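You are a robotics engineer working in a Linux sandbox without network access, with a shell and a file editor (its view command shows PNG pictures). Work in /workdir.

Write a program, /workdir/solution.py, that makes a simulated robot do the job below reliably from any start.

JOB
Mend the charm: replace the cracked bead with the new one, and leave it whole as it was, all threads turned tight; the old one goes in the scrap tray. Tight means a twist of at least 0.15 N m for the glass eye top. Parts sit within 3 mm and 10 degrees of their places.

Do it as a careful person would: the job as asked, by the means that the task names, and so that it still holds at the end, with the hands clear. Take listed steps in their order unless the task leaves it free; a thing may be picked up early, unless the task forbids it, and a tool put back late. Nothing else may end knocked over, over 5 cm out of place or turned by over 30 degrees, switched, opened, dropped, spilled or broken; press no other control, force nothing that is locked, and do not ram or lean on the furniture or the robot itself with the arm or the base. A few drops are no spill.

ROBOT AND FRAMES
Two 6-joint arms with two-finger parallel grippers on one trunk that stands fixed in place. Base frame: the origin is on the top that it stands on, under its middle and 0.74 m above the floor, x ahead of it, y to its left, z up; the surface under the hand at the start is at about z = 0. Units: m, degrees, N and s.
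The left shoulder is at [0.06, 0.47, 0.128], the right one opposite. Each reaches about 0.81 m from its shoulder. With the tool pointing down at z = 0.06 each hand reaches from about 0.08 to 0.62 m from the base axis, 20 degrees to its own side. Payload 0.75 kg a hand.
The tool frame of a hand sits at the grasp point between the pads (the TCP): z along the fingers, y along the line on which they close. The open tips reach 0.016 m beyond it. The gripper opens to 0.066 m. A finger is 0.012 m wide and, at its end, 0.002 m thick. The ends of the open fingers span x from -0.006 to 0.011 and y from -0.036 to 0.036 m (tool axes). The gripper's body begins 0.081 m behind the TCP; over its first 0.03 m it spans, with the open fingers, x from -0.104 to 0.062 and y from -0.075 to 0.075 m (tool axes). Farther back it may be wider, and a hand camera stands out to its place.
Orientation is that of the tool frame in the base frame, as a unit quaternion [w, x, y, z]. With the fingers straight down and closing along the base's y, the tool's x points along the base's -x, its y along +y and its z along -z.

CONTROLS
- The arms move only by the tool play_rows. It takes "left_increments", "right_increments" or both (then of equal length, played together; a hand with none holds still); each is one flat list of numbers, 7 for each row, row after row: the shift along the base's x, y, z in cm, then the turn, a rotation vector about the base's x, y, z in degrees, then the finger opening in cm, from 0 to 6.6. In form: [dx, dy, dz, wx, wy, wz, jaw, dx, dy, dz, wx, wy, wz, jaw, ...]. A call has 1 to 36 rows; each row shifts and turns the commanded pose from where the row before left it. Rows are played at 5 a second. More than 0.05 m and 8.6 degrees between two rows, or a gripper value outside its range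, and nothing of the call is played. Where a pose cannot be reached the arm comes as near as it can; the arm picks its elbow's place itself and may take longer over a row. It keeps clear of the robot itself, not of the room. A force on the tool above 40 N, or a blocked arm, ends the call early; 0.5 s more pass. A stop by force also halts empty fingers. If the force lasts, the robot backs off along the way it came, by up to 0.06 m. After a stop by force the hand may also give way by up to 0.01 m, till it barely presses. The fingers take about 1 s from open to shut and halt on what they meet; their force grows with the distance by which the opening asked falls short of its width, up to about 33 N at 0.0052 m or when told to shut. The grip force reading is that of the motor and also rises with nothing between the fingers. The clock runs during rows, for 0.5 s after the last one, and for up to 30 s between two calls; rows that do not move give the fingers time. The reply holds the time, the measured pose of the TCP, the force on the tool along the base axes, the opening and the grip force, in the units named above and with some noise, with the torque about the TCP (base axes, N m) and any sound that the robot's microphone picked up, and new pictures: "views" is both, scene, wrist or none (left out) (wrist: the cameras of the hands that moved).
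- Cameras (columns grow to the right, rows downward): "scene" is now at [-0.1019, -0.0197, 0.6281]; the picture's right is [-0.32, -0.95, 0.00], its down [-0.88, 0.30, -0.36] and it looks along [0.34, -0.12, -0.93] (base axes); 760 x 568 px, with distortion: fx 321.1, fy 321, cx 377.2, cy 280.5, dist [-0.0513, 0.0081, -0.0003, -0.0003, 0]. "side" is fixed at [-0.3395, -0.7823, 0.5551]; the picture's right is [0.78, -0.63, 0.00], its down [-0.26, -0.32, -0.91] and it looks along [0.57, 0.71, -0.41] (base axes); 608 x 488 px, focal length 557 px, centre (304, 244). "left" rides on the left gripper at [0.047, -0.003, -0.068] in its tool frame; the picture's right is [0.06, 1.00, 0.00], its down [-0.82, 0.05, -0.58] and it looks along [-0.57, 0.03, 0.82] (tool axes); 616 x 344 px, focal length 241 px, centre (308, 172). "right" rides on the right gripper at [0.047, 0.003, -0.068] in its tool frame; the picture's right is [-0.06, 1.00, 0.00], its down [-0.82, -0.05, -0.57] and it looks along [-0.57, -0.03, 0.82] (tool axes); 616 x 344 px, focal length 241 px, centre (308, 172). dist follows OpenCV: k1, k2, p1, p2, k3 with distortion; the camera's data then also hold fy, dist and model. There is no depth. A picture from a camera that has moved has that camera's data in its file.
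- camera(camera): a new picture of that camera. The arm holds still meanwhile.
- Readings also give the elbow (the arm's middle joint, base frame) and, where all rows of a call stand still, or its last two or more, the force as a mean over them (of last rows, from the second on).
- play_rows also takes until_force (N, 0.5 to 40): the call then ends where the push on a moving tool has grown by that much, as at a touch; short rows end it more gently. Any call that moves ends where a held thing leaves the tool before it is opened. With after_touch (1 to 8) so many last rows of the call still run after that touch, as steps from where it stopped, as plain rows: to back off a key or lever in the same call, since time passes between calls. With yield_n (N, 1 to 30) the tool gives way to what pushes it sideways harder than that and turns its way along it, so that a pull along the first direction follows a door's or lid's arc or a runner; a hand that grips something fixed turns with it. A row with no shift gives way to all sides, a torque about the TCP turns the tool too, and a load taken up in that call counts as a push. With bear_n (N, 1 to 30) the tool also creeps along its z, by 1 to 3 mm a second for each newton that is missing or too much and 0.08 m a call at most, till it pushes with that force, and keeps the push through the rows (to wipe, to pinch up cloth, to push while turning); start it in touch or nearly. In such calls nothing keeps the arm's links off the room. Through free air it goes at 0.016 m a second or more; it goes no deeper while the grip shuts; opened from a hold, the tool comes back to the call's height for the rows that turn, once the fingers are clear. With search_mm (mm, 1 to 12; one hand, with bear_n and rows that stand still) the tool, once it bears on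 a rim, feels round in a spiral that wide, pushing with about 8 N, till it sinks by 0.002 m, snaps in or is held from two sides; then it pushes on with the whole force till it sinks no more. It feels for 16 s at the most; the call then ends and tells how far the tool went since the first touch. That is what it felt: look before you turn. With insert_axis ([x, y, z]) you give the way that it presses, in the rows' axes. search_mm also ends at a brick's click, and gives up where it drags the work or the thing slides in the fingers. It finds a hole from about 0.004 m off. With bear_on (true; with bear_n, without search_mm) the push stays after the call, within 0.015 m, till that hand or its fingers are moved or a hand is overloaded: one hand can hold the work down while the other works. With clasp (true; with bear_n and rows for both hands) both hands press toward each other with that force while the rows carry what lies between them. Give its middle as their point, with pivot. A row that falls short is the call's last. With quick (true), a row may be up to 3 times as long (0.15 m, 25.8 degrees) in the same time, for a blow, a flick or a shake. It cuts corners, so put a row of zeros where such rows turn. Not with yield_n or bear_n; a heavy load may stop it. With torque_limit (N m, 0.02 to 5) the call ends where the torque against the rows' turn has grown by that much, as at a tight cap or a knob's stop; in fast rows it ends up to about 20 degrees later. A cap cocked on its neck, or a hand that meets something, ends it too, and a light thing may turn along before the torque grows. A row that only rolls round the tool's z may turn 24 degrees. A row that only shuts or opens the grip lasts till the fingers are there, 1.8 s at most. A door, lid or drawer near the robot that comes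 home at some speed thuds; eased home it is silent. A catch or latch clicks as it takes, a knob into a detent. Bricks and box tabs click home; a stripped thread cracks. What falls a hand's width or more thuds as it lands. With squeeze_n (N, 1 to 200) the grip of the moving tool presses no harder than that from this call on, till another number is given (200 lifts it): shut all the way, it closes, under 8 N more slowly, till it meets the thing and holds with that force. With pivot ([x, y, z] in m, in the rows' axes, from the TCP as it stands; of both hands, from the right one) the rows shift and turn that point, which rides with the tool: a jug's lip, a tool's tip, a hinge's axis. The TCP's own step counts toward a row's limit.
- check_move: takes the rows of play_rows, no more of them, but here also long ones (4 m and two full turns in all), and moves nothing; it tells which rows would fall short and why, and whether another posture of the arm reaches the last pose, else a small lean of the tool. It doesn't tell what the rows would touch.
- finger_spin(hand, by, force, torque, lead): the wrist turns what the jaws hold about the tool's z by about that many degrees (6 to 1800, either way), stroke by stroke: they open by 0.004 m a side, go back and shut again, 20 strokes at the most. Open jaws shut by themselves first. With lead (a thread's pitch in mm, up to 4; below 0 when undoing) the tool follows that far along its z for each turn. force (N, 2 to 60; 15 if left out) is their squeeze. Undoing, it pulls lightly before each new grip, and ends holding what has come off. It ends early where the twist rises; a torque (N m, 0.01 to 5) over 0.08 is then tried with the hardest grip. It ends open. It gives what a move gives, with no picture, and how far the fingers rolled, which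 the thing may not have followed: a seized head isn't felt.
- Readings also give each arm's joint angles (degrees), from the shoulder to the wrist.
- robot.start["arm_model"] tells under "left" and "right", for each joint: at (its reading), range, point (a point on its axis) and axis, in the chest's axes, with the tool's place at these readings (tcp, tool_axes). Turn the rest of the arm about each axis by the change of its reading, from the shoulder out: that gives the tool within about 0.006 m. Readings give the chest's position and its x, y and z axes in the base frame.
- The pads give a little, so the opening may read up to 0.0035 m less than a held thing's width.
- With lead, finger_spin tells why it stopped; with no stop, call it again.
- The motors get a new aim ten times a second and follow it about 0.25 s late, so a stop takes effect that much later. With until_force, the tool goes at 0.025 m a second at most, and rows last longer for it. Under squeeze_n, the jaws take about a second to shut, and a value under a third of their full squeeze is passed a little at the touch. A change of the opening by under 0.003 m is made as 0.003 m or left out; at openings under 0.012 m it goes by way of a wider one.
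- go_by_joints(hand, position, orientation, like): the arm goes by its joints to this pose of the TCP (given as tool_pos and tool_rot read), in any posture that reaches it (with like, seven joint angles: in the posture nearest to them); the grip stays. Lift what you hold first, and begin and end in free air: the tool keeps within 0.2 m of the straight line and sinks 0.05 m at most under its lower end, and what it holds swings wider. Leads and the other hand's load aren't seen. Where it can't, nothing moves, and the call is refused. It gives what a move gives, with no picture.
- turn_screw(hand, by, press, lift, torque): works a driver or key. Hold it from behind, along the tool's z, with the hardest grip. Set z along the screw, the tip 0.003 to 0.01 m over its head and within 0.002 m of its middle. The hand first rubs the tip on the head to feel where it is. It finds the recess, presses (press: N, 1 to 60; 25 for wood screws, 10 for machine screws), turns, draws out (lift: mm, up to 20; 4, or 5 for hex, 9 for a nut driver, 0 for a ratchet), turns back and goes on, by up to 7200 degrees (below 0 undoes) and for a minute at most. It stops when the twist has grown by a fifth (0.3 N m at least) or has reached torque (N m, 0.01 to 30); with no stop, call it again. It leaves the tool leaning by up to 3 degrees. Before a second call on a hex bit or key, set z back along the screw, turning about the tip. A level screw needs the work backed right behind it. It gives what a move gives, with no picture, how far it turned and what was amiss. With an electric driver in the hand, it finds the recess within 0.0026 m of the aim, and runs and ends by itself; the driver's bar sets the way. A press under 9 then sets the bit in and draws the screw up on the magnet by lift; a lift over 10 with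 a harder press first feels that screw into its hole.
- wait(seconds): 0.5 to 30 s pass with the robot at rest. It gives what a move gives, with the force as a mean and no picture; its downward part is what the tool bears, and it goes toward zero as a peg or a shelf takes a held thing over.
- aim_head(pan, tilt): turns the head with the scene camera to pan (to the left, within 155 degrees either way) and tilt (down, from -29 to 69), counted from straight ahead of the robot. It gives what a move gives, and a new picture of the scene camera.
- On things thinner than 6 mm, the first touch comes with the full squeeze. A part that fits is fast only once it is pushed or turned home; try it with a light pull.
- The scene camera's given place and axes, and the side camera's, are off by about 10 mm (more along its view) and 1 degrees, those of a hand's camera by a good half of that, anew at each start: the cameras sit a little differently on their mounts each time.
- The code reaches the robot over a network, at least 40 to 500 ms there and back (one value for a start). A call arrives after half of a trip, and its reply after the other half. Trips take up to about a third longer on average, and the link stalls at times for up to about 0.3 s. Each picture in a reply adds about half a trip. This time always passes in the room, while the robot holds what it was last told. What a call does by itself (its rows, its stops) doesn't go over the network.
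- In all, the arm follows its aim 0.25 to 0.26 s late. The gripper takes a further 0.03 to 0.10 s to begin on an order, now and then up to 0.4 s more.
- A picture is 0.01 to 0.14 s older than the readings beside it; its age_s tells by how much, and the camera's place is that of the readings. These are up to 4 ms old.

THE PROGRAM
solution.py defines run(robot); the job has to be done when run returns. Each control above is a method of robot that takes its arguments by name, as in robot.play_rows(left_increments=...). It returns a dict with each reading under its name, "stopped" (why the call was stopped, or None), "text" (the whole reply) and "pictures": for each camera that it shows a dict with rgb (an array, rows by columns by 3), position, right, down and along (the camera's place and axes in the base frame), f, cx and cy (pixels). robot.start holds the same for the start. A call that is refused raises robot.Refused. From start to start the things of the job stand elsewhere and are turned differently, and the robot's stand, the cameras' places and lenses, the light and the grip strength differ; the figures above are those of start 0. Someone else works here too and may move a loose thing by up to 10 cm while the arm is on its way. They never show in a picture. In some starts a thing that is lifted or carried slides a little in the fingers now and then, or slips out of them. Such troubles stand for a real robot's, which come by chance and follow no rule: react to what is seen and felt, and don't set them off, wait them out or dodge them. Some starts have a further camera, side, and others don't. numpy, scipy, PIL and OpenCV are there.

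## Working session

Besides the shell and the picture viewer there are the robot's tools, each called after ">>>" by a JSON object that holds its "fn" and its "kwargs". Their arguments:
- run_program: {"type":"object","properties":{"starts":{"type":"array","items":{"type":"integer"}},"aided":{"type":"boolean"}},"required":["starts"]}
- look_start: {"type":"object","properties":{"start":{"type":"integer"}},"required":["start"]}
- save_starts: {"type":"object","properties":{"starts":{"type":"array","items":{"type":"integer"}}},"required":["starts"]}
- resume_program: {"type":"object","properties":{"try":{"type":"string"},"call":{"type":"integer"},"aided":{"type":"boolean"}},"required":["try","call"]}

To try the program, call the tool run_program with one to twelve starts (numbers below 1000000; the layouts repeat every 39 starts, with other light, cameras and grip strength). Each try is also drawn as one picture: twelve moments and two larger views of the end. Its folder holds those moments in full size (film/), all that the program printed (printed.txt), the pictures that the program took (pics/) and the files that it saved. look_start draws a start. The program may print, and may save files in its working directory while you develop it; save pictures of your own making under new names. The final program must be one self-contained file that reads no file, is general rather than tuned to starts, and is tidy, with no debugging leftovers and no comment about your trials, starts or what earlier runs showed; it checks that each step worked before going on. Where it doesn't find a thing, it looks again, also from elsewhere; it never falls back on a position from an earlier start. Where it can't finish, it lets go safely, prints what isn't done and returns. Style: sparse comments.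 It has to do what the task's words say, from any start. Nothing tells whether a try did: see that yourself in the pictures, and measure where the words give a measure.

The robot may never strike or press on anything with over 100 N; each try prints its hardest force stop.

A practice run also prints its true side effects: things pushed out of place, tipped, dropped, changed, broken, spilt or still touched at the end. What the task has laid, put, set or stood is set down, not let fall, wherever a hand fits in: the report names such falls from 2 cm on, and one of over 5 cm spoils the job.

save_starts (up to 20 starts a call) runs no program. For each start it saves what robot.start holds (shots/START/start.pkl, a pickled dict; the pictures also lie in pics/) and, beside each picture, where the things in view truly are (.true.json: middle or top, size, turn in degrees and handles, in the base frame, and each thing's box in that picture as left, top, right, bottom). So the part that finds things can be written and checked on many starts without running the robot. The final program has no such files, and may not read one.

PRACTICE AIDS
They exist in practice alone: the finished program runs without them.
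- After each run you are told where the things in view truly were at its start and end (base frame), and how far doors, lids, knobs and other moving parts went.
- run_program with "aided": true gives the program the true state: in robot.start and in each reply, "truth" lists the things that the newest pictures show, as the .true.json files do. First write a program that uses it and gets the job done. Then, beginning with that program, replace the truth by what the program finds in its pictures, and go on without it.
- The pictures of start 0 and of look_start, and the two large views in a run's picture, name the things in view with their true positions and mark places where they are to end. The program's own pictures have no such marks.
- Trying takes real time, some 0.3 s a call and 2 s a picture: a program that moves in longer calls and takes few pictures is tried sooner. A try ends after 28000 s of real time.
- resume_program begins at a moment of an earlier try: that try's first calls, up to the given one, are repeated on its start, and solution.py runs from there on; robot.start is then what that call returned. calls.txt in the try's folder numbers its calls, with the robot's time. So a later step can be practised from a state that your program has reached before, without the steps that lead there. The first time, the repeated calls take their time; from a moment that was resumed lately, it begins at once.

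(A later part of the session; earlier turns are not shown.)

View /workdir/start0/pics/000_scene.png

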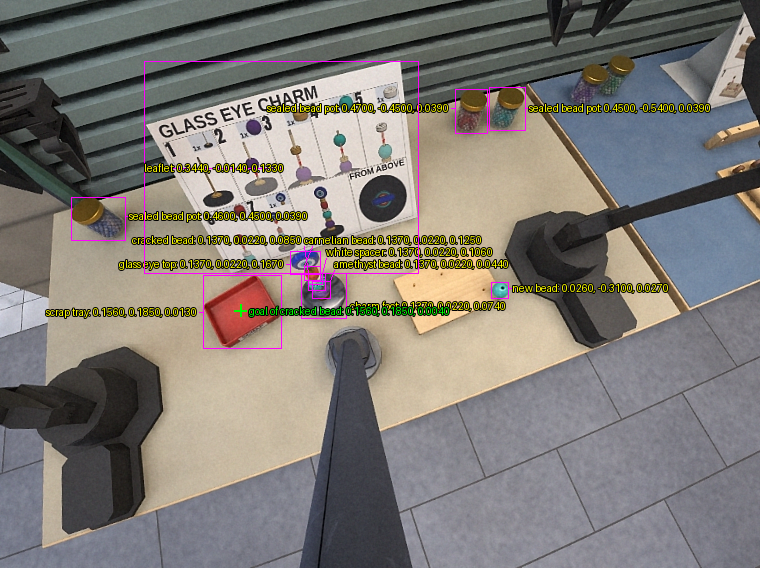

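View /workdir/start0/pics/000_side.png

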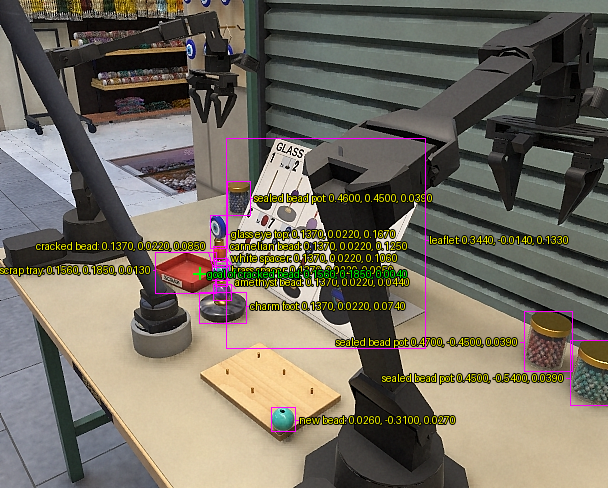

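```bash
cd /workdir && cat > dev/t_lay.py <<'E'
import json,pickle,numpy as np
for i in range(39):
    T={}
    for c in ['scene','left','right','side']:
        try:
            for x in json.load(open(f'shots/{i}/pics/000_{c}.true.json'))['things']:
                if 'centre' in x: T[x['name']]=x
        except FileNotFoundError: pass
    s=''
    for n in ['charm foot','new bead','scrap tray','bead peg board','leaflet']:
        if n in T:
            c=np.array(T[n]['centre']); dl=np.hypot(c[0]-.06,c[1]-.47); dr=np.hypot(c[0]-.06,c[1]+.47)
            s+=f"{n[:5]} {c[0]:5.2f},{c[1]:5.2f} " + (f"L{dl:.2f} R{dr:.2f} " if n in ('charm foot','new bead','scrap tray') else f"y{T[n]['yaw']:4.0f} ") + (f"z{c[2]:.3f} t{T[n]['tilt']:3.0f} " if n=='new bead' else '')+'| '
        else: s+=n[:5]+' ? | '
    print(f'{i:2d}',s)
E
python3 dev/t_lay.py
```

```text
 0 charm  0.14, 0.02 L0.45 R0.50 | new b  0.03,-0.31 L0.78 R0.16 z0.027 t  0 | scrap  0.16, 0.18 L0.30 R0.66 | bead  ? | leafl  0.34,-0.01 y -90 | 
 1 charm  0.13,-0.05 L0.52 R0.43 | new b -0.02,-0.23 L0.71 R0.25 z0.016 t101 | scrap  0.13, 0.15 L0.33 R0.62 | bead   0.09,-0.26 y -92 | leafl  0.48,-0.11 y -92 | 
 2 charm  0.20, 0.01 L0.47 R0.50 | new b -0.02,-0.12 L0.60 R0.35 z0.015 t  0 | scrap  0.01, 0.16 L0.31 R0.63 | bead   0.08,-0.19 y -76 | leafl  0.39, 0.15 y -87 | 
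 3 charm  0.24,-0.03 L0.53 R0.48 | new b  0.04,-0.32 L0.79 R0.15 z0.027 t  0 | scrap  0.07, 0.17 L0.31 R0.64 | bead   0.08,-0.24 y-109 | leafl  0.47,-0.02 y -82 | 
 4 charm  0.01, 0.17 L0.31 R0.64 | new b  0.19, 0.05 L0.44 R0.53 z0.015 t  0 | scrap  0.22, 0.17 L0.34 R0.66 | bead  ? | leafl  0.45, 0.15 y-101 | 
 5 charm  0.15,-0.00 L0.48 R0.48 | new b  0.19,-0.10 L0.58 R0.39 z0.015 t  0 | scrap  0.13, 0.19 L0.29 R0.66 | bead  ? | leafl  0.43,-0.11 y -78 | 
 6 charm  0.22,-0.04 L0.53 R0.46 | new b -0.01,-0.34 L0.81 R0.14 z0.016 t 57 | scrap  0.21, 0.20 L0.31 R0.69 | bead   0.10,-0.26 y -95 | leafl  0.42, 0.05 y -85 | 
 7 charm  0.18,-0.03 L0.51 R0.46 | new b  0.02,-0.26 L0.73 R0.22 z0.015 t  0 | scrap  0.14, 0.17 L0.31 R0.65 | bead  -0.05,-0.16 y -94 | leafl  0.40,-0.06 y -90 | 
 8 charm  0.26,-0.17 L0.67 R0.36 | new b  0.25,-0.31 L0.81 R0.24 z0.015 t  0 | scrap ? | bead  ? | leafl  0.43,-0.14 y -88 | 
 9 charm  0.12, 0.01 L0.47 R0.48 | new b  0.26,-0.11 L0.62 R0.41 z0.015 t  0 | scrap  0.13, 0.17 L0.31 R0.64 | bead   0.07,-0.21 y-125 | leafl  0.44,-0.14 y -97 | 
10 charm  0.16,-0.00 L0.48 R0.48 | new b -0.08,-0.25 L0.73 R0.26 z0.027 t  0 | scrap  0.03, 0.15 L0.32 R0.62 | bead  -0.02,-0.18 y-100 | leafl  0.42, 0.00 y -97 | 
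11 charm  0.19,-0.04 L0.52 R0.45 | new b  0.19,-0.27 L0.75 R0.24 z0.027 t  0 | scrap  0.13, 0.14 L0.34 R0.61 | bead   0.14,-0.24 y-107 | leafl  0.38, 0.06 y -93 | 
12 charm  0.20, 0.03 L0.46 R0.52 | new b -0.02,-0.30 L0.78 R0.18 z0.015 t  0 | scrap  0.06, 0.17 L0.30 R0.64 | bead  ? | leafl  0.39,-0.08 y -92 | 
13 charm  0.15,-0.02 L0.50 R0.46 | new b  0.14,-0.18 L0.66 R0.30 z0.027 t  0 | scrap  0.15, 0.20 L0.29 R0.67 | bead   0.14,-0.21 y -83 | leafl  0.38, 0.01 y -85 | 
14 charm  0.14,-0.03 L0.51 R0.44 | new b  0.07,-0.27 L0.74 R0.20 z0.027 t  2 | scrap  0.14, 0.13 L0.35 R0.60 | bead   0.14,-0.23 y-129 | leafl  0.42, 0.07 y-100 | 
15 charm  0.30, 0.08 L0.46 R0.60 | new b  0.14,-0.17 L0.64 R0.31 z0.027 t  0 | scrap  0.16, 0.07 L0.42 R0.54 | bead   0.14,-0.24 y -86 | leafl  0.46,-0.11 y -88 | 
16 charm  0.23, 0.04 L0.46 R0.54 | new b  0.15,-0.05 L0.53 R0.43 z0.015 t  0 | scrap  0.09, 0.18 L0.29 R0.65 | bead  ? | leafl  0.42, 0.13 y -98 | 
17 charm  0.09, 0.19 L0.28 R0.66 | new b  0.12, 0.00 L0.47 R0.48 z0.015 t  0 | scrap  0.23, 0.15 L0.36 R0.64 | bead  ? | leafl  0.41, 0.14 y -93 | 
18 charm  0.18,-0.03 L0.52 R0.45 | new b  0.16,-0.18 L0.66 R0.31 z0.027 t  0 | scrap  0.14, 0.16 L0.32 R0.63 | bead   0.10,-0.25 y -87 | leafl  0.40,-0.10 y -82 | 
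19 charm  0.20, 0.06 L0.43 R0.55 | new b  0.12,-0.03 L0.51 R0.44 z0.015 t  0 | scrap ? | bead   0.14,-0.20 y-105 | leafl  0.39,-0.03 y -93 | 
20 charm  0.15,-0.03 L0.50 R0.45 | new b  0.20,-0.11 L0.60 R0.38 z0.016 t143 | scrap  0.14, 0.13 L0.35 R0.61 | bead   0.16,-0.24 y -88 | leafl  0.43, 0.10 y -79 | 
21 charm  0.10, 0.12 L0.35 R0.59 | new b  0.22,-0.26 L0.74 R0.27 z0.015 t  0 | scrap  0.10, 0.26 L0.22 R0.73 | bead  ? | leafl ? | 
22 charm  0.17, 0.02 L0.47 R0.50 | new b -0.04,-0.11 L0.59 R0.37 z0.015 t  0 | scrap  0.24, 0.19 L0.33 R0.68 | bead   0.07,-0.20 y -79 | leafl  0.47,-0.10 y -95 | 
23 charm  0.13, 0.01 L0.46 R0.49 | new b  0.27,-0.23 L0.73 R0.32 z0.015 t  0 | scrap  0.19, 0.19 L0.31 R0.67 | bead   0.19,-0.23 y -85 | leafl  0.44,-0.02 y -91 | 
24 charm  0.25,-0.20 L0.70 R0.33 | new b  0.15, 0.05 L0.43 R0.53 z0.015 t  0 | scrap  0.11, 0.24 L0.23 R0.71 | bead  ? | leafl  0.35, 0.11 y-105 | 
25 charm  0.14,-0.02 L0.50 R0.46 | new b  0.04,-0.10 L0.57 R0.38 z0.016 t 57 | scrap  0.15, 0.20 L0.28 R0.68 | bead   0.11,-0.21 y -63 | leafl  0.44, 0.08 y -95 | 
26 charm  0.14,-0.02 L0.50 R0.45 | new b  0.21,-0.14 L0.63 R0.37 z0.015 t  0 | scrap  0.09, 0.15 L0.33 R0.62 | bead   0.03,-0.22 y-111 | leafl  0.39,-0.02 y -97 | 
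27 charm  0.27, 0.02 L0.50 R0.53 | new b  0.19,-0.10 L0.58 R0.40 z0.015 t  0 | scrap  0.14, 0.06 L0.42 R0.54 | bead   0.13,-0.25 y -51 | leafl  0.46,-0.01 y -83 | 
28 charm  0.22,-0.04 L0.54 R0.45 | new b  0.01,-0.14 L0.61 R0.34 z0.027 t  0 | scrap  0.11, 0.13 L0.34 R0.61 | bead  -0.01,-0.21 y -66 | leafl  0.40,-0.12 y -90 | 
29 charm  0.26,-0.00 L0.51 R0.51 | new b  0.24,-0.37 L0.86 R0.20 z0.015 t  0 | scrap  0.09, 0.17 L0.30 R0.64 | bead   0.11,-0.25 y -82 | leafl  0.45,-0.00 y -86 | 
30 charm  0.13,-0.01 L0.48 R0.47 | new b  0.26, 0.03 L0.49 R0.53 z0.015 t  0 | scrap  0.23, 0.19 L0.33 R0.68 | bead   0.17,-0.24 y-105 | leafl  0.48, 0.07 y -89 | 
31 charm  0.14,-0.03 L0.50 R0.45 | new b -0.01, 0.13 L0.35 R0.60 z0.015 t  0 | scrap ? | bead  ? | leafl ? | 
32 charm  0.25, 0.10 L0.42 R0.60 | new b  0.22,-0.21 L0.69 R0.31 z0.027 t  0 | scrap ? | bead  ? | leafl  0.44, 0.07 y -91 | 
33 charm  0.13,-0.00 L0.48 R0.47 | new b  0.10,-0.29 L0.76 R0.18 z0.015 t  0 | scrap  0.00, 0.16 L0.31 R0.64 | bead   0.10,-0.17 y -91 | leafl  0.42, 0.02 y -90 | 
34 charm  0.17, 0.00 L0.48 R0.48 | new b  0.35,-0.28 L0.80 R0.35 z0.016 t 36 | scrap  0.14, 0.15 L0.32 R0.63 | bead   0.15,-0.25 y -64 | leafl  0.42,-0.05 y -97 | 
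35 charm  0.14,-0.07 L0.55 R0.40 | new b -0.08, 0.19 L0.31 R0.68 z0.016 t143 | scrap ? | bead  ? | leafl ? | 
36 charm  0.13,-0.06 L0.53 R0.42 | new b  0.05,-0.19 L0.66 R0.28 z0.027 t  0 | scrap ? | bead   0.06,-0.26 y -88 | leafl  0.41, 0.05 y -99 | 
37 charm  0.17,-0.04 L0.52 R0.45 | new b  0.09,-0.17 L0.64 R0.31 z0.015 t  0 | scrap  0.12, 0.15 L0.33 R0.62 | bead   0.15,-0.26 y-102 | leafl  0.40,-0.14 y-101 | 
38 charm  0.15, 0.01 L0.47 R0.49 | new b  0.14,-0.10 L0.57 R0.38 z0.015 t  0 | scrap  0.17, 0.18 L0.31 R0.66 | bead   0.10,-0.25 y -92 | leafl  0.38,-0.07 y -96 | 
```

```bash
cd /workdir && python3 - <<'E'
import pickle,sys,numpy as np,cv2
from solution import *
log=pickle.load(open('runs/011_start0/log.pkl','rb')) if __import__('os').path.exists('runs/011_start0/log.pkl') else None
import glob
print(glob.glob('runs/01[12]*/log.pkl'))
ims=[]
for f in sorted(glob.glob('runs/01[12]*/log.pkl')):
    log=pickle.load(open(f,'rb'))
    b=[v for v in log['views'] if v['tag']=='bead']
    if b: ims.append(b[0]['pic']['rgb'])
while len(ims)%2: ims.append(ims[0]*0)
cv2.imwrite('/tmp/m.png',np.vstack([np.hstack(ims[i:i+2]) for i in range(0,len(ims),2)])[...,::-1])
E
head -20 runs/011_*/calls.txt | head -30
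```

```text
['runs/012_start2/log.pkl', 'runs/012_start35/log.pkl', 'runs/011_start6/log.pkl', 'runs/012_start34/log.pkl', 'runs/012_start20/log.pkl', 'runs/012_start25/log.pkl', 'runs/012_start1/log.pkl', 'runs/011_start24/log.pkl']
==> runs/011_start24/calls.txt <==
1 1.0 s go_by_joints
2 2.1 s play_rows
3 3.2 s play_rows
4 4.3 s go_by_joints
5 5.4 s play_rows
6 7.7 s play_rows
7 9.1 s aim_head
8 12.0 s play_rows
9 13.1 s play_rows
10 15.0 s play_rows
11 16.1 s play_rows
12 19.7 s play_rows
13 20.8 s play_rows
14 25.7 s play_rows
15 26.8 s play_rows
16 30.3 s play_rows
17 31.4 s play_rows
18 35.4 s play_rows
19 40.0 s play_rows
20 42.3 s play_rows

==> runs/011_start35/calls.txt <==
1 0.9 s go_by_joints
2 1.8 s play_rows
3 3.5 s play_rows
4 4.4 s go_by_joints
5 5.4 s play_rows
6 6.7 s play_rows
7 8.0 s aim_head
```

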